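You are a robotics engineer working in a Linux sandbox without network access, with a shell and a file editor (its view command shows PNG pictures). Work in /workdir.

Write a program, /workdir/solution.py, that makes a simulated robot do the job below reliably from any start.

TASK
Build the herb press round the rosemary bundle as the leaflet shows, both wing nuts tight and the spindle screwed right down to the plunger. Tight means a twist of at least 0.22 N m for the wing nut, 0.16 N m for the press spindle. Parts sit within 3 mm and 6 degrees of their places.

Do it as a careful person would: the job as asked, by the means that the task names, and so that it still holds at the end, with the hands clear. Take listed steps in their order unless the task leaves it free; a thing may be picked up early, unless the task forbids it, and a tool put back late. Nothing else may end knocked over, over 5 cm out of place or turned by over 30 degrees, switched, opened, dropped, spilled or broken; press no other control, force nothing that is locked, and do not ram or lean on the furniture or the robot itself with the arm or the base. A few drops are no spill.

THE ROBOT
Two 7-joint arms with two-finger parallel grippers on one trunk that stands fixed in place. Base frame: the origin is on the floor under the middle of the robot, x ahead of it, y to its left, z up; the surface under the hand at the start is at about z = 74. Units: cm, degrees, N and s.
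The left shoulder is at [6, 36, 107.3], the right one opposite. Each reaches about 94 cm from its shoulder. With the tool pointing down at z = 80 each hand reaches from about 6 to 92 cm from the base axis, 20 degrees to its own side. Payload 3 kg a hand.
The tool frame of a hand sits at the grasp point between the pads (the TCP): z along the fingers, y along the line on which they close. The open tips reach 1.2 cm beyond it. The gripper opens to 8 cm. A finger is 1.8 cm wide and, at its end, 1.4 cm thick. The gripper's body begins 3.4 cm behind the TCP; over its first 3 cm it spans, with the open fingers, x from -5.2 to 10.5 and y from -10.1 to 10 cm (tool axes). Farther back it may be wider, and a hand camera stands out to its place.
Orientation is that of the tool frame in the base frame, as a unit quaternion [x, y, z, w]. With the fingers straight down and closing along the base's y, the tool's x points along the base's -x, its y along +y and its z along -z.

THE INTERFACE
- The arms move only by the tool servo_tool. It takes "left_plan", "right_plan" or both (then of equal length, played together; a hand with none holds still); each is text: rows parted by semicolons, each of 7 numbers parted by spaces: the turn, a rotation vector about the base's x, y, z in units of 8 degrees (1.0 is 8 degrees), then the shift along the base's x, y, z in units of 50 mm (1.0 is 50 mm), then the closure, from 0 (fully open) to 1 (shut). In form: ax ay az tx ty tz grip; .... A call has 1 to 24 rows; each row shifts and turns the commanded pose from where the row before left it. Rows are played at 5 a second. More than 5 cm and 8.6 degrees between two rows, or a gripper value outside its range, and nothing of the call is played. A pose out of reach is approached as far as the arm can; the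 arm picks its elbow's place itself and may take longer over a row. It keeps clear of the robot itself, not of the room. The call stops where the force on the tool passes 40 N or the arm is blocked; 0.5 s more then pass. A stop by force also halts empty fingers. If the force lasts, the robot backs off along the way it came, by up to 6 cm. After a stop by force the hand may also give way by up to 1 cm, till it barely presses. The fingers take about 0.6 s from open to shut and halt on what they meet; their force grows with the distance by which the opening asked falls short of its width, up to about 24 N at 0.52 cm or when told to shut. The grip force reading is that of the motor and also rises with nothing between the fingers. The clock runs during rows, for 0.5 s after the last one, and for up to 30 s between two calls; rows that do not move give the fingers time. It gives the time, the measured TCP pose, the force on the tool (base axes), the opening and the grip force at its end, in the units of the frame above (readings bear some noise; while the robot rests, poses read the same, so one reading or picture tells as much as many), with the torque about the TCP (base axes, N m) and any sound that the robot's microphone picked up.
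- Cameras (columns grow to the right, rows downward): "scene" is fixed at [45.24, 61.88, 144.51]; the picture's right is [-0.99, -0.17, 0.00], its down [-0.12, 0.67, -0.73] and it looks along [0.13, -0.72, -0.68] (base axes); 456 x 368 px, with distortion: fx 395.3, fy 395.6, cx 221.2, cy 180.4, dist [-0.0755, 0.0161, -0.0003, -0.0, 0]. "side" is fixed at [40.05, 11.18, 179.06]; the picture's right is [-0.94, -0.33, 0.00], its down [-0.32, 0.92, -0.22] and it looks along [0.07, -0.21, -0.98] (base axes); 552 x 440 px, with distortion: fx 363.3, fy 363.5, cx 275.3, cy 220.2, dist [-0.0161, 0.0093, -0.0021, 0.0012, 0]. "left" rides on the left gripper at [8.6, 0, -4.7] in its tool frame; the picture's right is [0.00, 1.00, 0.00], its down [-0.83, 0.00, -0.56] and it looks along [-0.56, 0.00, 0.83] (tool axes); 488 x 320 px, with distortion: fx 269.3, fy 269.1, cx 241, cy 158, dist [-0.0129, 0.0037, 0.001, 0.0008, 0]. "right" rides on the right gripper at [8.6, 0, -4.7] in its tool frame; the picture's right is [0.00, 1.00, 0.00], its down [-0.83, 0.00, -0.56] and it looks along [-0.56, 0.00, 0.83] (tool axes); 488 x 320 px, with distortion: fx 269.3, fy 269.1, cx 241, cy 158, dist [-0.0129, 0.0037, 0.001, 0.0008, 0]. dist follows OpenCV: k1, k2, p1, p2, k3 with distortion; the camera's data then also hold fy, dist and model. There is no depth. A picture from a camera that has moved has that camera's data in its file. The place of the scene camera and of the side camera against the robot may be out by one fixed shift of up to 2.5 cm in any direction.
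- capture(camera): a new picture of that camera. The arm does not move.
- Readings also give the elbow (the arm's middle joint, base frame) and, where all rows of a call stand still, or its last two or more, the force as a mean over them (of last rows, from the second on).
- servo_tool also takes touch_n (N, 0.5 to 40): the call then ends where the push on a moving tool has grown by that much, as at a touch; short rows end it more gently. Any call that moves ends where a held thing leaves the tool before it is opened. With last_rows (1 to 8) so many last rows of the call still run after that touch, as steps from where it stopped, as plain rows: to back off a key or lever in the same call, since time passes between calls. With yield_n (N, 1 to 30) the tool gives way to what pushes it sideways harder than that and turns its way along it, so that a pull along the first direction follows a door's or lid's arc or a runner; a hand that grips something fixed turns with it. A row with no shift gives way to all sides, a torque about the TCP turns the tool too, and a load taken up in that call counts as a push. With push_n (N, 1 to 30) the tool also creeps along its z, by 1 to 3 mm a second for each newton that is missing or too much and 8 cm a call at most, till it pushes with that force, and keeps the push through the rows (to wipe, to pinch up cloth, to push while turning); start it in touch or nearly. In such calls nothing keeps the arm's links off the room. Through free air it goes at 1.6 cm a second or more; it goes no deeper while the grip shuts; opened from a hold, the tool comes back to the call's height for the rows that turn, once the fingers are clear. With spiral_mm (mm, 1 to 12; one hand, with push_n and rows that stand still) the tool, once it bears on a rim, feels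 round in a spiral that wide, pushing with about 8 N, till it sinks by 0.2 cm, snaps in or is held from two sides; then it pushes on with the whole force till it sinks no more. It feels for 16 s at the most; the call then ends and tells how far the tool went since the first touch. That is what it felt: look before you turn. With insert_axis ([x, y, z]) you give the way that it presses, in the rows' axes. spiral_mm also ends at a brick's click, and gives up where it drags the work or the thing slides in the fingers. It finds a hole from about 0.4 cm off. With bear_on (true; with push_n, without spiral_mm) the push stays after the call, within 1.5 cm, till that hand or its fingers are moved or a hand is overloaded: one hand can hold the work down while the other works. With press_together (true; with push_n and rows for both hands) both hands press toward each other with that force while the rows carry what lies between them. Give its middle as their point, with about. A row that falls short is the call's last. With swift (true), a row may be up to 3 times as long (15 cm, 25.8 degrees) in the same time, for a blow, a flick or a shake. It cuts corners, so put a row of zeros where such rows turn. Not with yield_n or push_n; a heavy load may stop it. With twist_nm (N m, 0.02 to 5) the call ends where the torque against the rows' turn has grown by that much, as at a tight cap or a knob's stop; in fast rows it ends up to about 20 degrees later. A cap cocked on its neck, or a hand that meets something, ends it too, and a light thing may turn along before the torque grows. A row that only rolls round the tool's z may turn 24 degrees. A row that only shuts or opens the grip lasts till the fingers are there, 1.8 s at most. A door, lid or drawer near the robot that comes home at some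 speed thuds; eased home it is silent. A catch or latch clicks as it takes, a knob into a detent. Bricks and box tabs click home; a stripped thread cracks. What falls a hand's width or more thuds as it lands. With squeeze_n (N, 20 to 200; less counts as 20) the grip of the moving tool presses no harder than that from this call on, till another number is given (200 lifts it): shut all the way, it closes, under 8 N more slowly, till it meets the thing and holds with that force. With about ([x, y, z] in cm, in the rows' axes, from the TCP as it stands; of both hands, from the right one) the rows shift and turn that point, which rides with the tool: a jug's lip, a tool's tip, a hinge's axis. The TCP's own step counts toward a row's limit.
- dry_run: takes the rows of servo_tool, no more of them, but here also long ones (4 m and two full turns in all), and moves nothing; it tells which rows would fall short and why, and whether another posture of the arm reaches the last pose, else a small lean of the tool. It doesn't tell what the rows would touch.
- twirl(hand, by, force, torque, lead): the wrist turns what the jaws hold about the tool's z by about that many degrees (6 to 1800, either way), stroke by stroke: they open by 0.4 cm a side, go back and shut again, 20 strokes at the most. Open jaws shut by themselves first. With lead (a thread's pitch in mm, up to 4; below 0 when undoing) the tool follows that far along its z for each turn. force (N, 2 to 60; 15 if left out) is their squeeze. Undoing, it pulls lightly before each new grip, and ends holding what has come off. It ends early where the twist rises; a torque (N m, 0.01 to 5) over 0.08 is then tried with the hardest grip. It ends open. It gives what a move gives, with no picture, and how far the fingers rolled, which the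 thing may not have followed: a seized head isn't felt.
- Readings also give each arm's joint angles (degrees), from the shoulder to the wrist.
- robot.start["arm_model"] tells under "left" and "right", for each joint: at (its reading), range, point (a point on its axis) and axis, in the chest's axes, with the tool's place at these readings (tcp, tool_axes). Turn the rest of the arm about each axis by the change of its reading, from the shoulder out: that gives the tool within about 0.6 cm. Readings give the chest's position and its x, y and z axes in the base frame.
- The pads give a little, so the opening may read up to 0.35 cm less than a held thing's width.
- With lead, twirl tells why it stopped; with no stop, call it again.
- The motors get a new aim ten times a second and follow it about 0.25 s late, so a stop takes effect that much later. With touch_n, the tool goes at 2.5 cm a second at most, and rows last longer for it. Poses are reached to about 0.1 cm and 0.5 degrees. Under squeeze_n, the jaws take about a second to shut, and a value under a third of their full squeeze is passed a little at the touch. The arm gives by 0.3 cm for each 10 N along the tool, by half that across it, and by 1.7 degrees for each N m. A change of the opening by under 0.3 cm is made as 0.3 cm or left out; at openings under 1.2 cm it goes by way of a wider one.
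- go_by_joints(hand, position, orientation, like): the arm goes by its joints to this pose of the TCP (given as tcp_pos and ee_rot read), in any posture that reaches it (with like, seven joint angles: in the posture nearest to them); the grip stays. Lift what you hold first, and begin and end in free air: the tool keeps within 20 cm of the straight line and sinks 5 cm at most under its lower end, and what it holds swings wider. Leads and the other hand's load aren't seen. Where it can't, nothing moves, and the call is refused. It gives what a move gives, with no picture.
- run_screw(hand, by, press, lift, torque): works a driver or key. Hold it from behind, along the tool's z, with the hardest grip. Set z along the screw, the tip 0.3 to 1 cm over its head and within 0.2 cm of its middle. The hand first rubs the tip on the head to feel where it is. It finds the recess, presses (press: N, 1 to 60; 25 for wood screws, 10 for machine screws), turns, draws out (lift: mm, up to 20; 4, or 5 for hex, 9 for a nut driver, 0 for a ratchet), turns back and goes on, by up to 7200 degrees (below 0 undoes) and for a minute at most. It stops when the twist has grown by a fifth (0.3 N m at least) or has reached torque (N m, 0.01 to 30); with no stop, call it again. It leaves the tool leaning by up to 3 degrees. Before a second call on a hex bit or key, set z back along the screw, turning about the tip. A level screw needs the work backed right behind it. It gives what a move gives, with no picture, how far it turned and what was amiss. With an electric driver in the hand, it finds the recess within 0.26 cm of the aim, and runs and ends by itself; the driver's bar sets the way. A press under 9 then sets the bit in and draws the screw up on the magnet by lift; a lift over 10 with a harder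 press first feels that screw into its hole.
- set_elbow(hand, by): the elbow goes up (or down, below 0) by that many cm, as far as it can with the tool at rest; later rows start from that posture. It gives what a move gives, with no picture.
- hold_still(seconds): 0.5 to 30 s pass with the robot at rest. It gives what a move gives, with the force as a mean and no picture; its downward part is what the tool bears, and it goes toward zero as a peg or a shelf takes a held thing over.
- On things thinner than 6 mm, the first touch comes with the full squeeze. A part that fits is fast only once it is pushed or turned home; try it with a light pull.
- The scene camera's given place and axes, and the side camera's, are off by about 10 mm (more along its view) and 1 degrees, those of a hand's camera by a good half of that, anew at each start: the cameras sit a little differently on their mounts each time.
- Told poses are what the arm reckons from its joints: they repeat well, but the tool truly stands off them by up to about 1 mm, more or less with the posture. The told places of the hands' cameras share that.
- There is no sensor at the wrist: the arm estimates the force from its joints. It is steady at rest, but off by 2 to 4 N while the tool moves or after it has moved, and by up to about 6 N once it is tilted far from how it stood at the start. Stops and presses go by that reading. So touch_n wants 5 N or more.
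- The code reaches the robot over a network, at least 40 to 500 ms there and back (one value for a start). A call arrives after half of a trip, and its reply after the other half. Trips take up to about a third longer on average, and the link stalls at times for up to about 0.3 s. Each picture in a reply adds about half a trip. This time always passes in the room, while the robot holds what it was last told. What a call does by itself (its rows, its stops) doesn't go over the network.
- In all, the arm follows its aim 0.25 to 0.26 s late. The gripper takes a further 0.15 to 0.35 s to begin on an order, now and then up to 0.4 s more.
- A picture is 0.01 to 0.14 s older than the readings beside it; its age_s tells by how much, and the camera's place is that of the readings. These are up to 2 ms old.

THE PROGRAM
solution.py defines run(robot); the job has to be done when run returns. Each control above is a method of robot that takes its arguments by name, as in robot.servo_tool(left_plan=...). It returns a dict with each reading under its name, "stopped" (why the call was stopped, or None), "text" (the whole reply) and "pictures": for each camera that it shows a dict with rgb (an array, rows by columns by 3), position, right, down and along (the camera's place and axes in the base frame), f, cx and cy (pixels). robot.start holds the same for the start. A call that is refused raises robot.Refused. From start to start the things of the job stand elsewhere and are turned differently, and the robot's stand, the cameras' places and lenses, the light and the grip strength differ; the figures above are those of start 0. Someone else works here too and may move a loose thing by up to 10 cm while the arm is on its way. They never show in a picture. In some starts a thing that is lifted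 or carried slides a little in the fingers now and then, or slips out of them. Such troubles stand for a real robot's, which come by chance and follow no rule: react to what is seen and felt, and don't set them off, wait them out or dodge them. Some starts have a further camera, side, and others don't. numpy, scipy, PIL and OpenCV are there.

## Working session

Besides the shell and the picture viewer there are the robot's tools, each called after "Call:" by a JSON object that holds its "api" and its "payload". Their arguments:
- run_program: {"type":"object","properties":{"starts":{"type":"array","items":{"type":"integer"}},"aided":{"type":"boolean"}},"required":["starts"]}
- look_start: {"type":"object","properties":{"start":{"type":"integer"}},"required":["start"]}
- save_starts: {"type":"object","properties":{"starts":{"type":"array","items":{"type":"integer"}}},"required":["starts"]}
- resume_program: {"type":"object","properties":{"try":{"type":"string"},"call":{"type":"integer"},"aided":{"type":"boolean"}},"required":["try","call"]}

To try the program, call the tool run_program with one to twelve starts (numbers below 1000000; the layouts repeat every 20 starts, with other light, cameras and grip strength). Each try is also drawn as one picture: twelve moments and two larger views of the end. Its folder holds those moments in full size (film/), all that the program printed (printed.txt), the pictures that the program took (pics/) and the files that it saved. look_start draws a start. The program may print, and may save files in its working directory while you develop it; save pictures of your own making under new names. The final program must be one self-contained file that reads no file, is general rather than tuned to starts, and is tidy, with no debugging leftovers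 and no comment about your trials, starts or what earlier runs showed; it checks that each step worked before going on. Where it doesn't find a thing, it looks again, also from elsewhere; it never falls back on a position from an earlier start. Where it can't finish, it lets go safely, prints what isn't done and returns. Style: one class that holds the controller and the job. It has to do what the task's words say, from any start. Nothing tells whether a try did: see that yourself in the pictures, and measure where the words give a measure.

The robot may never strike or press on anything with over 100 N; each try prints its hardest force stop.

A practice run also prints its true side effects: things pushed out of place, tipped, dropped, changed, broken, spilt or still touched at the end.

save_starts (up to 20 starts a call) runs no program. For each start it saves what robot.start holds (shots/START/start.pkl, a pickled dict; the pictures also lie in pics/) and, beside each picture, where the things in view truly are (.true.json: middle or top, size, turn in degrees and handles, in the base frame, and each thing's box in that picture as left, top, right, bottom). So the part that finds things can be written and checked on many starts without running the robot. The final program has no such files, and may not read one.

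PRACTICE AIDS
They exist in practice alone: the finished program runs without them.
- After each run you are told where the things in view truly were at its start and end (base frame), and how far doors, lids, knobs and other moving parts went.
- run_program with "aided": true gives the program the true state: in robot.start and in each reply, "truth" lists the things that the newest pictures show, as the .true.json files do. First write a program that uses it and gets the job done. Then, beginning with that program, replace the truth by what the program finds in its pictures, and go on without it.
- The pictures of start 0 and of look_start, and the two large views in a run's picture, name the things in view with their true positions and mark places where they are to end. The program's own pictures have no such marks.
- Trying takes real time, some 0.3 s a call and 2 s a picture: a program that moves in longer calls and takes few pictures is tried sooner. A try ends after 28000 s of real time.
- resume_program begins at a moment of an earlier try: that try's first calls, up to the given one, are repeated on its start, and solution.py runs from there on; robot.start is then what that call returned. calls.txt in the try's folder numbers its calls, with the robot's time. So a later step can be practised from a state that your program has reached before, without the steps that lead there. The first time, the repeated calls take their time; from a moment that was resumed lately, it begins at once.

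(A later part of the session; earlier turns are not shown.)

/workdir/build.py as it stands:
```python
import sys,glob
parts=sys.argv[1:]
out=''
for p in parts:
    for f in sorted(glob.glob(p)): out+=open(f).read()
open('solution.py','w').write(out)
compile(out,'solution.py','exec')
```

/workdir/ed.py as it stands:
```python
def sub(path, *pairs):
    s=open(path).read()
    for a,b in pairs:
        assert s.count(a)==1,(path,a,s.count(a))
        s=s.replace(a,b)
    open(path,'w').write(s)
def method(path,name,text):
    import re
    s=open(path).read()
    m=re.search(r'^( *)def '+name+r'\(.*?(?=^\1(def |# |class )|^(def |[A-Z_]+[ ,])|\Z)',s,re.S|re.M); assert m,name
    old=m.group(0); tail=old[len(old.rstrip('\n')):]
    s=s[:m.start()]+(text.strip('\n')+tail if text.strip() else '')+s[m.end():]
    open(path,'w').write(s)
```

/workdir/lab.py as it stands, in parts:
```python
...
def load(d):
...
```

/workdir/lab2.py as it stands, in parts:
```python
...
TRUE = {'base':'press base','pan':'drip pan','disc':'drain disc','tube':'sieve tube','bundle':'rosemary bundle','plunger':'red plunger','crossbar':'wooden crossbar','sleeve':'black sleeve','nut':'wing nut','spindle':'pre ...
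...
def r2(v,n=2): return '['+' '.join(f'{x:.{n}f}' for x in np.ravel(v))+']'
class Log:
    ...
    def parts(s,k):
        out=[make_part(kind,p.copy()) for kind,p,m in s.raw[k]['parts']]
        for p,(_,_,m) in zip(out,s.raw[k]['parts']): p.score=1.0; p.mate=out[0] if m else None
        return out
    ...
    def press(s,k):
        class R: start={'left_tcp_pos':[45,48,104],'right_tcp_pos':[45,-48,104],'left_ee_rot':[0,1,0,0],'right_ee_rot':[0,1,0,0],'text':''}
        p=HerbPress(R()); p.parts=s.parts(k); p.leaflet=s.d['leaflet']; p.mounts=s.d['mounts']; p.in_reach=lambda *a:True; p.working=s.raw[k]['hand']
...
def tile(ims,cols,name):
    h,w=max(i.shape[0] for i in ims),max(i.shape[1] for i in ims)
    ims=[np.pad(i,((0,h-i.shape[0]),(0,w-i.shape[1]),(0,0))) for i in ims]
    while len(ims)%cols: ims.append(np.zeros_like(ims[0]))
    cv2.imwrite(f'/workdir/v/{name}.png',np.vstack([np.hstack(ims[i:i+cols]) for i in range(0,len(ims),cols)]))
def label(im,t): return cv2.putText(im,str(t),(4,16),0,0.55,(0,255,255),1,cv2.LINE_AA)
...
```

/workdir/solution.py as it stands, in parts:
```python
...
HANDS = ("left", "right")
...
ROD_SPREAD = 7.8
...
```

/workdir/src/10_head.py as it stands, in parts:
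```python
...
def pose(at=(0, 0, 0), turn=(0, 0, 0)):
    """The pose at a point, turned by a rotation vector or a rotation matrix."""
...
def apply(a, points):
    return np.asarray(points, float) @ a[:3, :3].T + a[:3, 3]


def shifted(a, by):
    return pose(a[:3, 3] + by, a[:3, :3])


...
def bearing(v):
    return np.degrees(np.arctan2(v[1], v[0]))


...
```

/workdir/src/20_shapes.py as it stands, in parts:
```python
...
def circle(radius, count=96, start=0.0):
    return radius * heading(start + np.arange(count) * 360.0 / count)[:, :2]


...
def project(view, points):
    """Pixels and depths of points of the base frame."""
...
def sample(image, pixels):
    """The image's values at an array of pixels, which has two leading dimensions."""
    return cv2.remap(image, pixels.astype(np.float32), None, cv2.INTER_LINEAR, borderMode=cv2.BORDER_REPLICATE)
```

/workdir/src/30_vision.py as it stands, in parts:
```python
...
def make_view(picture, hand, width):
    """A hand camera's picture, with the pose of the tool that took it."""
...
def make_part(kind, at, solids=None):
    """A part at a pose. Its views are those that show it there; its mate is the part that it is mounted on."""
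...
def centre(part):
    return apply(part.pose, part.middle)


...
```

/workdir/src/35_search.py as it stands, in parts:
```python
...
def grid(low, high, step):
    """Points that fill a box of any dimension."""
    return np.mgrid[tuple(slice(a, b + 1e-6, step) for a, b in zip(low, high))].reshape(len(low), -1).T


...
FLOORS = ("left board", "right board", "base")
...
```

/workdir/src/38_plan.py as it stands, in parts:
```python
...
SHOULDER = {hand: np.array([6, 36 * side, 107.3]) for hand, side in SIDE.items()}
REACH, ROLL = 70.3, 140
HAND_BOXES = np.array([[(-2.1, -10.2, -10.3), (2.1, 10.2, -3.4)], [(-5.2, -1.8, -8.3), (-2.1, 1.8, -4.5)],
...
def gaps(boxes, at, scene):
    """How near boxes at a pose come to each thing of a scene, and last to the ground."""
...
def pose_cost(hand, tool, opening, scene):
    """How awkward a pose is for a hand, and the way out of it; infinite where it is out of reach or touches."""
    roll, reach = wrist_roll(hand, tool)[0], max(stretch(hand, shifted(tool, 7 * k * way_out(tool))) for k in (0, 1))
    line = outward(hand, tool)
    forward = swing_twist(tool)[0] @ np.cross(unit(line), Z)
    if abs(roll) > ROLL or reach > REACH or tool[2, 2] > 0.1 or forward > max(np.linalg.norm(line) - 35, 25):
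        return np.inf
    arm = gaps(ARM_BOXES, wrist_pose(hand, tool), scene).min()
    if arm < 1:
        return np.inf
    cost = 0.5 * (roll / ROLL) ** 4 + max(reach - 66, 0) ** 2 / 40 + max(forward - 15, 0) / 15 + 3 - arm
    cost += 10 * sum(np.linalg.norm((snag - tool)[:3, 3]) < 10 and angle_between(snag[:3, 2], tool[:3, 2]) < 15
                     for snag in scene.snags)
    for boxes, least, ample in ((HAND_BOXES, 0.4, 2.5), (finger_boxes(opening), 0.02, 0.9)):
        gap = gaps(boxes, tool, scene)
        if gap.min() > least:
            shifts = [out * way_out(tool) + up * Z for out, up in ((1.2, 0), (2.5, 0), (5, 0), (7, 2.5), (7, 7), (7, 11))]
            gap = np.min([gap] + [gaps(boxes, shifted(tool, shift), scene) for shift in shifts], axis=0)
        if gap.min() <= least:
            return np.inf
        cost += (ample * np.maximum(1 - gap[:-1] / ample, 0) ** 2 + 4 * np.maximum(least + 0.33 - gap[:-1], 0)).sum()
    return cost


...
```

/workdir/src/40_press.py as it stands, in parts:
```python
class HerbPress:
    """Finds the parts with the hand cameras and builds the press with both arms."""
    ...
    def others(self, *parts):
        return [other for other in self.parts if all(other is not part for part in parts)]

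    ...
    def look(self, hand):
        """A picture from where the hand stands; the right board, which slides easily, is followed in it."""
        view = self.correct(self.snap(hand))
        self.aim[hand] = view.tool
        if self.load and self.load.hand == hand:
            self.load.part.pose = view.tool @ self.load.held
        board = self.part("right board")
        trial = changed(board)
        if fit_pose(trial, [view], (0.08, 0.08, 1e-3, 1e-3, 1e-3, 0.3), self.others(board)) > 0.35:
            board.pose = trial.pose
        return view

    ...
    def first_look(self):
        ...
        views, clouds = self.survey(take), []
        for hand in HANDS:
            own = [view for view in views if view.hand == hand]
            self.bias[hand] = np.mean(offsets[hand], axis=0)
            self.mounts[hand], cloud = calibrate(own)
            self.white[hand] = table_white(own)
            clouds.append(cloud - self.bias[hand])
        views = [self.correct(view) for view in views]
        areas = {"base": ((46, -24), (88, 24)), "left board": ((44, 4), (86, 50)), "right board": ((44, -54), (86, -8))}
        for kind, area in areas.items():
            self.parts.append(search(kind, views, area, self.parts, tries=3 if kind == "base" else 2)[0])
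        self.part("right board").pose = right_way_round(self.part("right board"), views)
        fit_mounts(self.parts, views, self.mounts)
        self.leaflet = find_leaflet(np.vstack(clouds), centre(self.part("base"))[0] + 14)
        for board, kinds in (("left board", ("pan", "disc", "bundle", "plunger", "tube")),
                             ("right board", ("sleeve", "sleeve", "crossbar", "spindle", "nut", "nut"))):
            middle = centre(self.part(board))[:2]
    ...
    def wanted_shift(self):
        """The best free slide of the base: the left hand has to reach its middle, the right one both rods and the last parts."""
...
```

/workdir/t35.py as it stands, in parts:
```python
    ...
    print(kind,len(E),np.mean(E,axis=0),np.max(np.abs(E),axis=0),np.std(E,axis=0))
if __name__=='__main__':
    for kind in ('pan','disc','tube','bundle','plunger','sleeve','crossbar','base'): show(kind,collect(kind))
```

```bash
cd /workdir && cat src/30_vision.py
```

```text
CAMERA = frame([8.6, 0, -4.7], [-0.5625, 0, 0.8268], Y)


def finger_boxes(width):
    """The two fingers at an opening, as low and high corners of boxes in the tool's frame."""
    links = [(0.9, 0, 1.42, -0.7, 1.2), (1.0, 0.2, 2.0, -2.0, -0.7), (1.1, 0.3, 2.65, -3.4, -2.0)]
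    return np.sort([[(-half, side * (width / 2 + inner), z0), (half, side * (width / 2 + outer), z1)]
                    for half, inner, outer, z0, z1 in links for side in (-1, 1)], axis=1)


def pad_edges():
    """The tip and side edges of the open pads, in the tool's frame: points and tangents."""
    tips = [(0.9, side * y, 0.984) for side in (-1, 1) for y in np.linspace(4.2, 4.75, 6)]
    sides = [(0.9, side * 4.947, z) for side in (-1, 1) for z in np.linspace(-0.4, 0.8, 7)]
    return np.array(tips + sides), np.array([Y] * len(tips) + [Z] * len(sides))


def make_view(picture, hand, width):
    """A hand camera's picture, with the pose of the tool that took it."""
    axes = np.column_stack([picture["right"], picture["down"], picture["along"]])
    told = pose(picture["position"], Rotation.from_matrix(axes).as_matrix())
    image = cv2.GaussianBlur(picture["rgb"].astype(np.float32), (0, 0), 0.7)
    return Record(hand=hand, tool=told @ inverse(CAMERA), eye=told, width=width, image=image,
                  fingers=[block(*box.T.ravel()) for box in finger_boxes(width)],
                  focal=np.array([picture["f"], picture.get("fy", picture["f"])]),
                  centre=np.array([picture["cx"], picture["cy"]]), dist=np.array(picture.get("dist", np.zeros(5)), float))


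def rays(view, pixels):
    """The directions of pixels in the camera's frame."""
    matrix = np.array([[view.focal[0], 0, view.centre[0]], [0, view.focal[1], view.centre[1]], [0, 0, 1]])
    flat = cv2.undistortPoints(np.asarray(pixels, float)[:, None], matrix, view.dist)[:, 0]
    return unit(np.column_stack([flat, np.ones(len(flat))]))


def features(view):
    """Rays and descriptors of the distinct spots in a picture, without those on the fingers."""
    grey = cv2.normalize(view.image.mean(axis=2), None, 0, 255, cv2.NORM_MINMAX).astype(np.uint8)
    spots, codes = cv2.SIFT_create(700, contrastThreshold=0.015, enable_precise_upscale=True).detectAndCompute(grey, None)
    if len(spots) < 2:
        return Record(rays=np.zeros((0, 3)), codes=np.zeros((0, 128)), sizes=np.zeros(0))
    ways = rays(view, [spot.pt for spot in spots])
    free = ~hidden(view.fingers, apply(CAMERA, 30 * ways), CAMERA[:3, 3], grow=1.0)
    return Record(rays=ways[free], codes=np.sqrt(codes / codes.sum(axis=1, keepdims=True))[free],
                  sizes=np.array([spot.size for spot in spots])[free])


def skew_error(a, b, baseline):
    """By how many pixels two rays from the ends of a baseline miss each other."""
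    across_a, across_b = np.cross(baseline, a), np.cross(baseline, b)
    return 270 * (across_a * b).sum(axis=-1) / np.sqrt((across_a ** 2).sum(axis=-1) + (across_b ** 2).sum(axis=-1) + 1e-9)


def ray_depths(a, b, gap):
    """How far along two rays, whose starts lie a gap apart, they come nearest."""
    cosine, along_a, along_b = (a * b).sum(axis=-1), (a * gap).sum(axis=-1), (b * gap).sum(axis=-1)
    sine2 = np.maximum(1 - cosine ** 2, 1e-9)
    return (along_a - cosine * along_b) / sine2, (cosine * along_a - along_b) / sine2


def pair_features(views, found, mount, band, ratio):
    """The spots that two views share: the views' numbers, the rays and the spot's size."""
    pairs = []
    for i, j in combinations(range(len(views)), 2):
        one, other = views[i].tool @ mount, views[j].tool @ mount
        gap = other[:3, 3] - one[:3, 3]
        if np.linalg.norm(gap) < 5 or min(len(found[i].rays), len(found[j].rays)) < 2:
            continue
        unlike = np.sqrt(np.maximum(2 - 2 * found[i].codes @ found[j].codes.T, 0))
        p, q = np.nonzero(unlike < 0.62)
        a, b = found[i].rays[p] @ one[:3, :3].T, found[j].rays[q] @ other[:3, :3].T
        possible = (np.abs(skew_error(a, b, unit(gap))) < band) & (np.min(ray_depths(a, b, gap), axis=0) > 10)
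        table = np.full(unlike.shape, 0.62)
        table[p[possible], q[possible]] = unlike[p[possible], q[possible]]
        best, second = np.partition(table, 1, axis=1)[:, :2].T
        partner = table.argmin(axis=1)
        for k in np.nonzero((best < ratio * second) & (table.argmin(axis=0)[partner] == np.arange(len(best))))[0]:
            pairs.append((i, j, found[i].rays[k], found[j].rays[partner[k]], max(found[i].sizes[k], found[j].sizes[partner[k]])))
    return [np.array(column) for column in zip(*pairs)]


def calibrate(views):
    """Finds how a camera sits on its hand, and the points in space that its views share."""
    found = [features(view) for view in views]
    tools = np.array([view.tool for view in views])
    change = np.zeros(6)

    def lines(trial):
        eyes = tools @ CAMERA @ pose(trial[:3], trial[3:])
        return (np.einsum("nij,nj->ni", eyes[first, :3, :3], a), np.einsum("nij,nj->ni", eyes[second, :3, :3], b),
                eyes[first, :3, 3], eyes[second, :3, 3] - eyes[first, :3, 3])

    def misses(trial):
        u, v, _, gap = lines(trial)
        return np.concatenate([skew_error(u, v, unit(gap)) / np.sqrt(1 + (sizes / 5) ** 2), 0.5 * trial])

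    for band, ratio, scales in ((14, 0.72, (3, 1)), (2.5, 0.85, (1, 0.4))):
        pairs = pair_features(views, found, CAMERA @ pose(change[:3], change[3:]), band, ratio)
        if not pairs:
            return CAMERA, np.zeros((0, 3))
        first, second, a, b, sizes = pairs
        for scale in scales:
            change = least_squares(misses, change, loss="cauchy", f_scale=scale, max_nfev=20).x
    u, v, start, gap = lines(change)
    sharp = (np.abs(misses(change)[:-6]) < 0.7) & ((u * v).sum(axis=1) < 0.985)
    return CAMERA @ pose(change[:3], change[3:]), (start + u * ray_depths(u, v, gap)[0][:, None])[sharp]


def make_part(kind, at, solids=None):
    """A part at a pose. Its views are those that show it there; its mate is the part that it is mounted on."""
    solids = solids or SHAPES[kind]
    points = np.vstack([s.points for s in solids])
    middle = (points.min(axis=0) + points.max(axis=0)) / 2
    standing = solids[1:] if kind in FLOORS else solids
    return Record(kind=kind, solids=solids, pose=at, middle=middle, radius=np.linalg.norm(points - middle, axis=1).max(),
                  cloud=np.vstack([points] + [s.skin for s in standing]), score=0.0, views=[], mate=None,
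                  boxes=np.array([[s.points.min(axis=0), s.points.max(axis=0)] for s in solids]))


def joined(parts):
    """Several parts as one, in the frame of the first."""
    solids = []
    for part in parts:
        at = inverse(parts[0].pose) @ part.pose
        solids += [changed(s, place=at @ s.place, back=inverse(at @ s.place), skin=apply(at, s.skin), points=apply(at, s.points),
                           tangents=s.tangents @ at[:3, :3].T) for s in part.solids]
    return make_part(parts[0].kind, parts[0].pose, solids)


def centre(part):
    return apply(part.pose, part.middle)


def in_sight(view, points, others=()):
    """Tells which points of the base frame the picture shows, with the fingers and other parts in the way."""
    eye = view.eye[:3, 3]
    pixels, depth = project(view, points)
    seen = (depth > 3) & (pixels > 3).all(axis=1) & (pixels < np.array(view.image.shape[1::-1]) - 4).all(axis=1)
    if not seen.any():
        return seen
    back = inverse(view.tool)
    seen[seen] = ~hidden(view.fingers, apply(back, points[seen]), apply(back, eye), grow=0.15)
    for other in others:
        gap, way = centre(other) - eye, points - eye
        share = np.clip(way @ gap / (way ** 2).sum(axis=1), 0, 1)
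        near = seen & (np.linalg.norm(way * share[:, None] - gap, axis=1) < other.radius)
        if near.any():
            back = inverse(other.pose)
            seen[near] = ~hidden(other.solids, apply(back, points[near]), apply(back, eye), grow=-0.03)
    return seen


def visible_edges(view, part, others):
    """The part's edge points that a view shows, and their tangents, in the part's frame."""
    points, tangents = contour(part.solids, apply(inverse(part.pose), view.eye[:3, 3]))
    world = apply(part.pose, points)
    broadside = np.abs((unit(world - view.eye[:3, 3]) * (tangents @ part.pose[:3, :3].T)).sum(axis=1)) < 0.92
    seen = broadside & in_sight(view, world, [other for other in others if other is not part])
    return points[seen], tangents[seen]


def match_edges(view, at, points, tangents, reach):
    """Looks across each edge point of a part at a pose for the picture's edge within some pixels, more from near by."""
    world = apply(at, points)
    pixels, depth = project(view, world)
    zoom = np.clip(24 / depth.mean(), 1, 2.2)
    reach = reach * zoom
    along = unit(project(view, world + 0.02 * tangents @ at[:3, :3].T)[0] - pixels)
    across = along @ [[0, 1], [-1, 0]]
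    steps = np.arange(-int(4 * reach) - 4, int(4 * reach) + 5) / 2
    line = pixels[:, None] + across[:, None] * steps[:, None]
    before, middle, after = (sample(view.image, line + along[:, None] * k) for k in (-1.2, 0, 1.2))
    profile = (before + middle + after) / 3
    slope = np.linalg.norm(profile[:, 2:] - profile[:, :-2], axis=2)
    drift = np.linalg.norm(after - before, axis=2)[:, 2:-2] / 2.4
    strength = np.maximum(slope[:, 1:-1] - drift, 0) / (profile[:, 2:-2].mean(axis=2) + 25)
    peaks = (slope[:, 1:-1] >= slope[:, :-2]) & (slope[:, 1:-1] > slope[:, 2:])
    merit = peaks * np.sqrt(strength) * np.exp(-0.5 * (steps[2:-2] / reach) ** 2)
    row, k = np.arange(len(points)), merit.argmax(axis=1)
    low, top, high = slope[row, k], slope[row, k + 1], slope[row, k + 2]
    offset = steps[k + 2] + 0.25 * np.clip((low - high) / np.minimum(low - 2 * top + high, -1e-9), -2, 2)
    weight = peaks[row, k] * strength[row, k] ** 2 / (strength[row, k] ** 2 + 0.04 ** 2)
    pull = np.stack([((project(view, world + 0.01 * axis)[0] - pixels) * across).sum(axis=1) / 0.01 for axis in np.eye(3)], axis=1)
    return Record(world=world, pixels=pixels, offset=offset, pull=pull, weight=weight,
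                  trust=weight / (1 + (offset / (0.6 * reach)) ** 2) / (0.7 * reach) ** 2,
                  met=weight * np.exp(-0.5 * (offset / (0.9 * zoom)) ** 2))


def levers(match, axes):
    """How a shift and a turn in the given axes move each matched point across its edge."""
    pull = match.pull @ axes[:3, :3]
    return np.hstack([pull, np.radians(np.cross(apply(inverse(axes), match.world), pull))])


def fit_pose(part, views, slack, others=(), axes=None, reaches=(4, 3, 2, 1.5, 1, 1)):
    """Moves a part onto its edges in the views, held by a slack in each of six ways; returns the share of edges met."""
    axes = pose(centre(part)) if axes is None else axes
    stiffness, moved, matches = 1 / np.square(slack), np.zeros(6), []
    for count, reach in enumerate(reaches):
        if count % 3 == 0:
            edges = [(view, *visible_edges(view, part, others)) for view in views]
        matches = [match_edges(view, part.pose, points, tangents, reach) for view, points, tangents in edges if len(points)]
        system, force = np.diag(stiffness), -stiffness * moved
        for match in matches:
            rows = levers(match, axes)
            system += rows.T @ (rows * match.trust[:, None])
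            force += rows.T @ (match.trust * match.offset)
        step = np.linalg.solve(system, force)
        moved += step
        part.pose = axes @ pose(step[:3], step[3:]) @ inverse(axes) @ part.pose
    met = np.concatenate([np.zeros(0)] + [match.met for match in matches])
    return met.sum() / max(len(met), 25)


def fit_mounts(parts, views, mounts, reaches=(2.5, 2, 1.5, 1.5, 1, 1, 1)):
    """Adjusts the cameras' mounts together with the parts' poses until all views agree."""
    size = 6 * (len(parts) + len(HANDS))
    stiffness = 1 / np.square(np.concatenate([[1, 1, 1, 10, 10, 10]] * len(parts) + [[0.3] * 6] * len(HANDS)))
    edges = [(view, k, *visible_edges(view, part, parts)) for view in views for k, part in enumerate(parts)]
    for reach in reaches:
        system, force = np.diag(stiffness), np.zeros(size)
        for view, k, points, tangents in edges:
            if len(points):
                match = match_edges(view, parts[k].pose, points, tangents, reach)
                rows = np.hstack([levers(match, pose(centre(parts[k]))), -levers(match, view.eye)])
                cells = np.concatenate([6 * k + np.arange(6), 6 * (len(parts) + HANDS.index(view.hand)) + np.arange(6)])
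                system[np.ix_(cells, cells)] += rows.T @ (rows * match.trust[:, None])
                force[cells] += rows.T @ (match.trust * match.offset)
        for view in views:
            if view.width > 7.9:
                match = match_edges(view, view.tool, *pad_edges(), reach)
                rows, weights = -levers(match, view.eye), 4 * match.trust
                cells = 6 * (len(parts) + HANDS.index(view.hand)) + np.arange(6)
                system[np.ix_(cells, cells)] += rows.T @ (rows * weights[:, None])
                force[cells] += rows.T @ (weights * match.offset)
        steps = np.linalg.solve(system, force).reshape(-1, 6)
        for part, step in zip(parts, steps):
            part.pose = shifted(turned(part.pose, step[3:], centre(part)), step[:3])
        for hand, step in zip(HANDS, steps[len(parts):]):
            mounts[hand] = mounts[hand] @ pose(step[:3], step[3:])
        for view in views:
            view.eye = view.tool @ mounts[view.hand]


def table_white(views):
    """The colour in which a camera shows the bare table."""
    grid = np.array([(x, y, TABLE) for x in np.arange(45, 92, 2.0) for y in np.arange(-56, 57, 2.0)])
    colours = np.vstack([sample(view.image, project(view, grid[None])[0])[0][in_sight(view, grid)] for view in views])
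    return np.median(colours[colours[:, 2] >= np.percentile(colours[:, 2], 65)], axis=0)


def tints(colours, white):
    """Redness, yellowness and brightness against the table's white, all as logarithms."""
    red, green, blue = np.moveaxis(np.log(np.maximum(colours, 0) / white + 0.06), -1, 0)
    return np.stack([red - green, green - blue, (red + green + blue) / 3], axis=-1)
```

```bash
cd /workdir && ls shots/3 shots/3/pics && python - <<'E'
import json
t=json.load(open('shots/3/pics/000_scene.true.json'))
print(type(t)); 
for x in (t if isinstance(t,list) else t['things']): print(x)
E
```

```text
shots/3:
pics
start.pkl

shots/3/pics:
000_left.json
000_left.png
000_left.true.json
000_right.json
000_right.png
000_right.true.json
000_scene.json
000_scene.png
000_scene.true.json
000_side.json
000_side.png
000_side.true.json
<class 'dict'>
{'name': 'press base', 'centre': [76.7, 2.9, 81.5], 'size': [20.0, 12.8, 15.0], 'yaw': -10.0, 'tilt': 0, 'foot_top_z': [74.0, 89.0], 'box': [144, 150, 224, 216]}
{'name': 'drip pan', 'centre': [59.7, 23.2, 76.4], 'size': [10.2, 10.2, 3.2], 'yaw': 114.0, 'tilt': 0, 'foot_top_z': [74.8, 78.0], 'box': [239, 224, 284, 268]}
{'name': 'drain disc', 'centre': [86.0, 33.1, 75.8], 'size': [6.0, 6.0, 2.1], 'yaw': 88.0, 'tilt': 0, 'foot_top_z': [74.8, 76.9], 'box': [126, 278, 158, 309]}
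{'name': 'sieve tube', 'centre': [75.1, 42.2, 77.8], 'size': [5.0, 5.0, 6.0], 'yaw': 31.0, 'tilt': 0, 'foot_top_z': [74.8, 80.8], 'box': [182, 306, 211, 347]}
{'name': 'rosemary bundle', 'centre': [76.0, 29.1, 77.3], 'size': [4.1, 4.1, 5.0], 'yaw': -55.0, 'tilt': 0, 'foot_top_z': [74.8, 79.8], 'box': [180, 257, 200, 284]}
{'name': 'red plunger', 'centre': [75.8, 19.2, 76.5], 'size': [4.3, 4.3, 3.4], 'yaw': 97.0, 'tilt': 0, 'foot_top_z': [74.8, 78.2], 'box': [181, 229, 199, 248]}
{'name': 'wooden crossbar', 'centre': [69.4, -38.9, 75.7], 'size': [19.0, 3.2, 1.8], 'yaw': -58.0, 'tilt': 0, 'foot_top_z': [74.8, 76.6], 'box': [186, 102, 223, 129]}
{'name': 'black sleeve', 'centre': [81.0, -17.8, 80.3], 'size': [1.9, 1.9, 11.0], 'yaw': -92.0, 'tilt': 0, 'foot_top_z': [74.8, 85.8], 'box': [164, 120, 174, 154]}
{'name': 'black sleeve', 'centre': [80.7, -24.8, 80.3], 'size': [1.9, 1.9, 11.0], 'yaw': -92.0, 'tilt': 0, 'foot_top_z': [74.8, 85.8], 'box': [166, 109, 175, 141]}
{'name': 'wing nut', 'centre': [70.1, -13.3, 75.6], 'size': [4.0, 1.7, 2.2], 'yaw': -171.0, 'tilt': 90, 'foot_top_z': [74.2, 77.0], 'box': [200, 152, 212, 159]}
{'name': 'wing nut', 'centre': [72.8, -22.9, 75.6], 'size': [4.0, 1.7, 2.2], 'yaw': -155.0, 'tilt': 90, 'foot_top_z': [74.2, 77.0], 'box': [190, 136, 202, 142]}
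{'name': 'press spindle', 'centre': [85.0, -28.8, 76.4], 'size': [4.6, 4.6, 8.2], 'yaw': 89.0, 'tilt': 75, 'foot_top_z': [72.2, 80.6], 'box': [147, 119, 167, 136]}
{'name': 'parts board', 'centre': [73.6, -26.5, 76.1], 'size': [27.0, 31.0, 4.3], 'yaw': -92.0, 'tilt': 0, 'foot_top_z': [74.0, 78.3], 'box': [142, 112, 243, 163]}
{'name': 'parts board', 'centre': [74.7, 31.9, 74.4], 'size': [27.0, 31.0, 0.8], 'yaw': -96.0, 'tilt': 0, 'foot_top_z': [74.0, 74.8], 'box': [108, 237, 277, 353]}
```

```bash
cd /workdir && cat > t39.py <<'E'
from lab2 import *
import json
NAME={v:k for k,v in TRUE.items()}
def truth_press(s):
    T={}
    for f in glob.glob(f'shots/{s}/pics/000_*.true.json'):
        t=json.load(open(f)); t=t if isinstance(t,list) else t['things']
        for x in t: T[(x['name'],tuple(x.get('centre',())))]=x
    class R: start={'left_tcp_pos':[45,48,104],'right_tcp_pos':[45,-48,104],'left_ee_rot':[0,1,0,0],'right_ee_rot':[0,1,0,0],'text':''}
    p=HerbPress(R()); p.in_reach=lambda *a:True; p.working='right'
    for x in T.values():
        kind=NAME.get(x['name'])
        if x['name']=='parts board': kind='left board' if x['centre'][1]>0 else 'right board'
        if not kind: continue
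        R_=pose(turn=Z*x['yaw'])@pose(turn=X*x['tilt'])
        part=make_part(kind,np.eye(4)); part.pose=pose(np.array(x['centre'])-R_[:3,:3]@part.middle,R_[:3,:3]); part.score=1
        p.parts.append(part)
    p.parts.sort(key=lambda q:FLOORS[::-1].index(q.kind) if q.kind in FLOORS else 9)
    p.leaflet=np.array([[centre(p.part('base'))[0]+24,0,80.]])
    return p
if __name__=='__main__':
  for s in range(20):
    p=truth_press(s); b=p.part('base'); t0=time.time(); sh=p.wanted_shift()
    spots=[("left", b.pose[:3, 3])] + [("right", apply(b.pose, X * x)) for x in (-ROD_SPREAD, ROD_SPREAD)]
    d=[np.linalg.norm((spot+sh-SHOULDER[h])[:2]) for h,spot in spots]
    front=min(apply(board.pose, board.cloud)[:, 0].min() for board in p.parts if 'board' in board.kind)
    print(s,len(p.parts),r2(b.pose[:2,3],1),'yaw %.0f'%bearing(b.pose[:,0]),'shift',r2(sh[:2],0),'dist',r2(d,1),'over front %.1f'%(front-(apply(b.pose,b.solids[0].points)[:,0].min()+sh[0])),'%.1fs'%(time.time()-t0))
E
python t39.py
```

```text
0 14 [67.1 -14.5] yaw 77 shift [-1 3] dist [76.6 60.7 69.7] over front -16.7 0.0s
1 14 [58.7 -4.3] yaw 26 shift [0 0] dist [66.3 53.7 69.3] over front -5.0 0.0s
2 14 [59.2 6.9] yaw -162 shift [0 0] dist [60.6 75.7 61.1] over front -11.9 0.0s
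3 14 [76.7 2.9] yaw -10 shift [-11 -1] dist [68.8 65.2 76.7] over front 2.7 0.0s
4 14 [62.2 -6.2] yaw 150 shift [0 0] dist [70.3 68.1 59.8] over front -3.4 0.0s
5 14 [58.5 -14.2] yaw 140 shift [0 0] dist [72.6 60.8 53.7] over front -6.3 0.0s
6 13 [71.8 -2.2] yaw 108 shift [0 0] dist [76.1 73.1 75.6] over front -10.5 0.0s
7 14 [70.0 1.5] yaw -156 shift [-6 0] dist [67.5 76.8 61.4] over front 1.3 0.0s
8 14 [62.9 -7.2] yaw 143 shift [0 0] dist [71.4 67.6 60.7] over front -4.5 0.0s
9 14 [54.9 -4.1] yaw -156 shift [0 0] dist [63.2 66.1 50.7] over front 1.7 0.0s
10 14 [81.1 -12.3] yaw -16 shift [-15 1] dist [76.5 59.1 71.3] over front 1.6 0.0s
11 14 [63.8 2.8] yaw -89 shift [0 0] dist [66.7 74.1 65.7] over front -15.5 0.0s
12 14 [70.9 -12.3] yaw 165 shift [-3 3] dist [76.7 73.7 61.5] over front -3.9 0.0s
13 14 [55.3 9.6] yaw -129 shift [0 0] dist [55.9 74.9 59.4] over front -2.2 0.0s
14 14 [62.6 -4.4] yaw -74 shift [0 2] dist [68.4 68.2 64.3] over front -4.7 0.0s
15 14 [70.5 7.0] yaw -127 shift [-3 -1] dist [68.4 81.9 67.1] over front 1.9 0.0s
16 14 [68.8 1.9] yaw -27 shift [-1 0] dist [70.6 68.7 76.9] over front -9.0 0.0s
17 14 [60.1 10.7] yaw -11 shift [0 0] dist [59.7 66.9 76.5] over front -0.6 0.0s
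18 14 [68.6 -13.6] yaw 38 shift [-2 2] dist [77.1 57.9 72.9] over front -7.7 0.0s
19 14 [69.2 9.0] yaw 0 shift [-8 -1] dist [61.9 64.7 76.8] over front -2.2 0.0s
```

```bash
cd /workdir && cat > t40.py <<'E'
from t39 import *
def plot(p,extra=(),sc=6):
    im=np.full((int(60*sc),int(130*sc),3),255,np.uint8)
    px=lambda P:np.column_stack([(65-P[:,1])*sc,(100-P[:,0])*sc]).astype(int)
    for q in p.parts:
        for u in px(apply(q.pose,q.cloud)): cv2.circle(im,tuple(map(int,u)),1,(0,0,0) if q.kind in FLOORS else (200,0,0),-1)
    for P in extra:
        for u in px(P): cv2.circle(im,tuple(map(int,u)),1,(0,0,255),-1)
    for h in HANDS:
        c=px(SHOULDER[h][None])[0]; cv2.circle(im,tuple(map(int,c)),int(77*sc),(0,160,0),1)
    return im
if __name__=='__main__':
  ims=[]
  for s in (15,3,10,7):
    p=truth_press(s); b=p.part('base'); sh=p.wanted_shift()
    ims.append(label(plot(p,[apply(b.pose,b.cloud)+sh]),s))
  tile(ims,2,'lay')
E
python t40.py
```

```text
(no output)
```

View /workdir/v/lay.png

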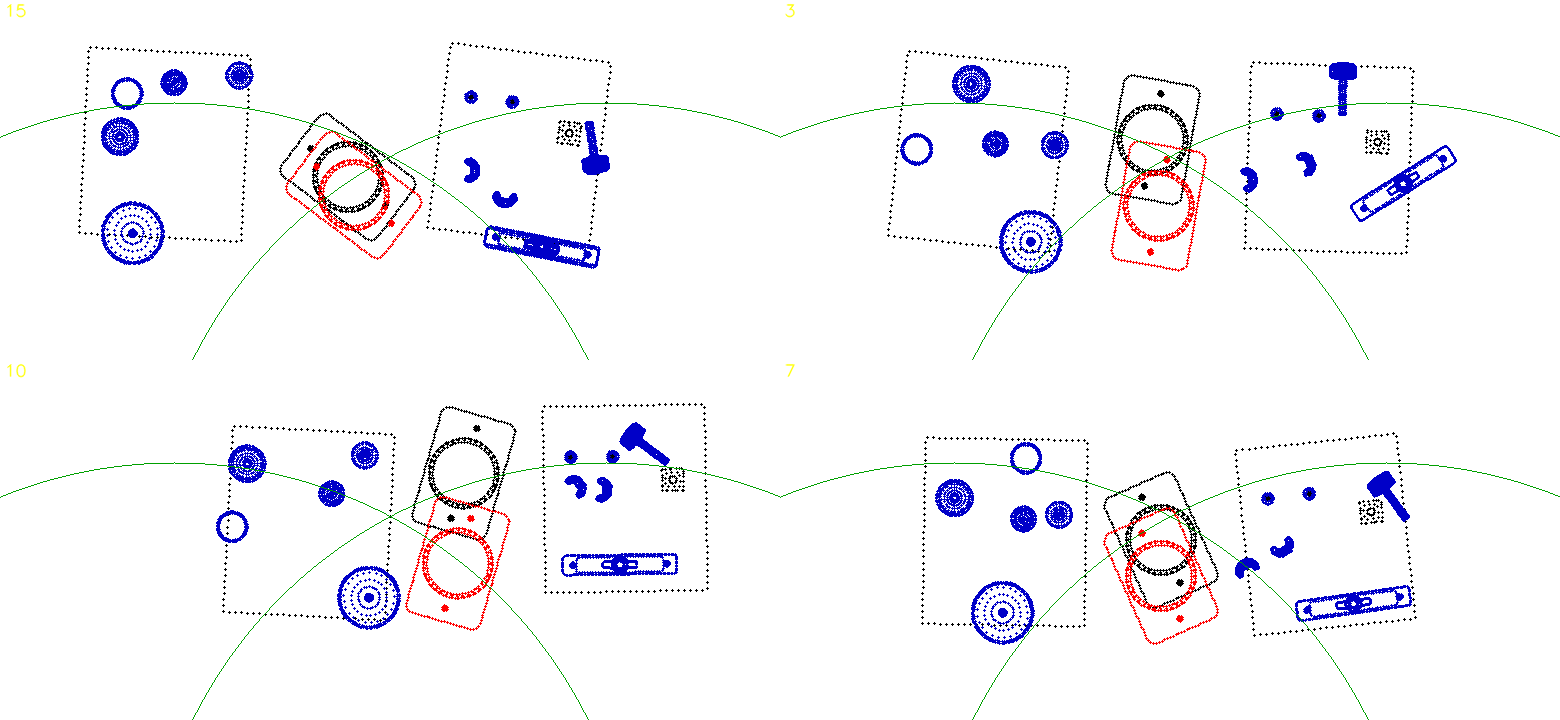

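```bash
cd /workdir && cat > t41.py <<'E'
from t39 import *
ims=[]
for s in (15,3,10,7,19,9):
    cam='side' if os.path.exists(f'shots/{s}/pics/000_side.png') else 'scene'
    j=json.load(open(f'shots/{s}/pics/000_{cam}.json')); im=cv2.imread(f'shots/{s}/pics/000_{cam}.png')
    j['rgb']=im; v=make_view(j,'left',8); sc=4
    G=np.array([[[100-r/sc,65-c/sc,74] for c in range(130*sc)] for r in range(65*sc)])
    top=sample(im,project(v,G)[0])
    p=truth_press(s); front=min(apply(board.pose, board.cloud)[:, 0].min() for board in p.parts if 'board' in board.kind)
    for k in (0,5): cv2.line(top,(0,int((100-front+k)*sc)),(60,int((100-front+k)*sc)),(0,0,255),1); cv2.line(top,(240,int((100-front+k)*sc)),(280,int((100-front+k)*sc)),(0,0,255),1)
    ims.append(label(top,f'{s} {cam}'))
tile(ims,3,'lay')
E
python t41.py
```

```text
(no output)
```

View /workdir/v/lay.png

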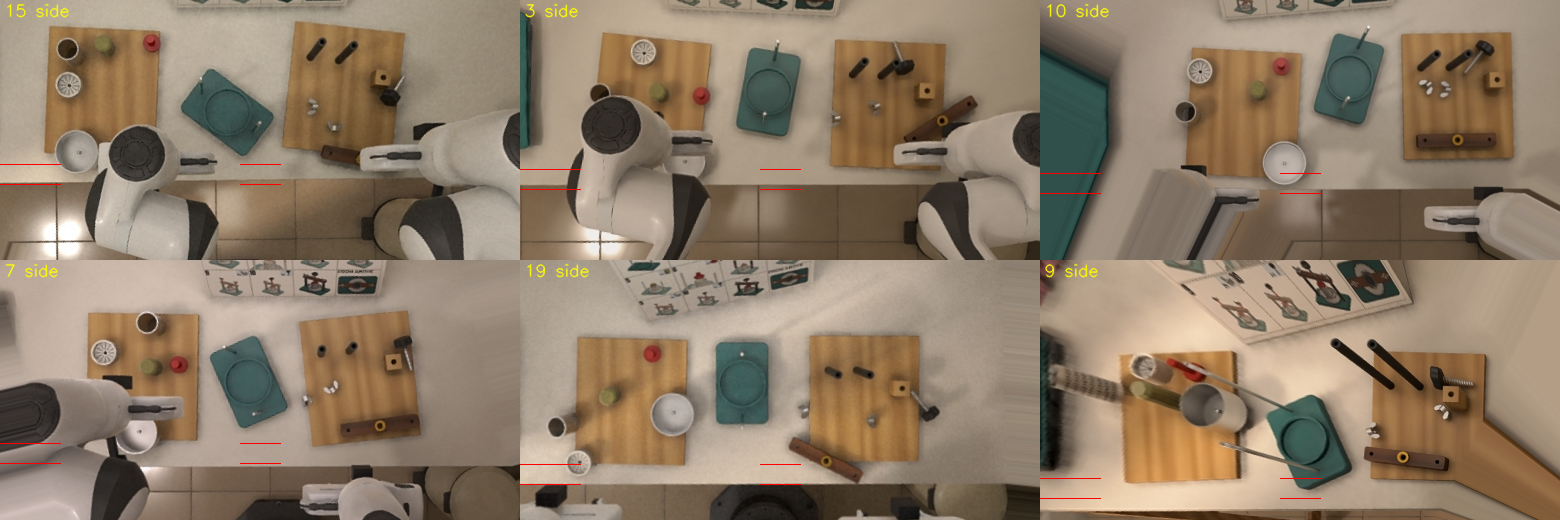

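```bash
cd /workdir && python - <<'E'
from ed import *
method('src/40_press.py','wanted_shift','''
    def wanted_shift(self):
        """The best free slide of the base: the left hand has to reach its middle, the right one both rods and the last parts.

        The ring and the rods stay behind the boards' front, and so well over the table.
        """
        base, scene = self.part("base"), self.scene(self.part("base"))
        spots = [("left", base.pose[:3, 3])] + [("right", apply(base.pose, X * x)) for x in (-ROD_SPREAD, ROD_SPREAD)]
        front = min(apply(board.pose, board.cloud)[:, 0].min() for board in self.others(base) if board.kind in FLOORS)
        plate, *works = (apply(base.pose, s.points)[:, 0].min() - front for s in base.solids)
        bar = apply(base.pose, np.outer(np.linspace(-9, 9, 7), X))
        late = np.array([centre(part) for part in self.parts if part.kind in ("nut", "spindle", "crossbar")])

        def drawback(shift):
            excess = max(np.linalg.norm((spot + shift - SHOULDER[hand])[:2]) for hand, spot in spots) - 77
            crowding = 14 - np.linalg.norm(late[:, None] - bar - shift, axis=2).min()
            return 4 * max(excess, 0) + 1.5 * max(crowding, 0) + 0.5 * max(-3 - plate - shift[0], 0) + np.linalg.norm(shift)

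        nearest = gaps(base.boxes[:1], base.pose, scene)[:-1]
        for shift in sorted(grid((-20, -10, 0), (0, 10, 0), 1), key=drawback):
            path = [shifted(base.pose, shift * share) for share in np.linspace(0, 1, 6)[1:]]
            if min(works) + shift[0] > -1.5 or shift[0] == 0:
                if all((gaps(base.boxes[:1], at, scene)[:-1] >= np.minimum(nearest - 0.01, 1.0)).all() for at in path):
                    return shift
        return np.zeros(3)
''')
E
python t39.py | grep -v 'shift \[0 0\]'; python build.py 'src/*.py' dev/log.py
```

```text
0 14 [67.1 -14.5] yaw 77 shift [-1 3] dist [76.6 60.7 69.7] over front -16.7 0.0s
3 14 [76.7 2.9] yaw -10 shift [-11 -1] dist [68.8 65.2 76.7] over front 2.7 0.0s
7 14 [70.0 1.5] yaw -156 shift [-6 0] dist [67.5 76.8 61.4] over front 1.3 0.0s
10 14 [81.1 -12.3] yaw -16 shift [-15 1] dist [76.5 59.1 71.3] over front 1.6 0.0s
12 14 [70.9 -12.3] yaw 165 shift [-3 3] dist [76.7 73.7 61.5] over front -3.9 0.0s
14 14 [62.6 -4.4] yaw -74 shift [0 2] dist [68.4 68.2 64.3] over front -4.7 0.0s
15 14 [70.5 7.0] yaw -127 shift [-7 0] dist [64.4 79.3 64.3] over front 5.9 0.0s
16 14 [68.8 1.9] yaw -27 shift [-1 0] dist [70.6 68.7 76.9] over front -9.0 0.0s
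18 14 [68.6 -13.6] yaw 38 shift [-2 2] dist [77.1 57.9 72.9] over front -7.7 0.0s
19 14 [69.2 9.0] yaw 0 shift [-8 -1] dist [61.9 64.7 76.8] over front -2.2 0.0s
```

```bash
cd /workdir && python - <<'E'
from ed import *
sub('src/38_plan.py',("REACH, ROLL = 70.3, 140","REACH, ROLL = 71.5, 140"),
("    cost = 0.5 * (roll / ROLL) ** 4 + max(reach - 66, 0) ** 2 / 40 + max(forward - 15, 0) / 15 + 3 - arm\n",
 "    cost = 0.5 * (roll / ROLL) ** 4 + np.interp(reach, (66, 68, 70, REACH), (0, 0.1, 0.4, 4)) + max(forward - 15, 0) / 15 + 3 - arm\n"))
E
python build.py 'src/*.py' dev/log.py; free -m | head -2
```

```text
               total        used        free      shared  buff/cache   available
Mem:            3984         361        3360          13         490        3623
```

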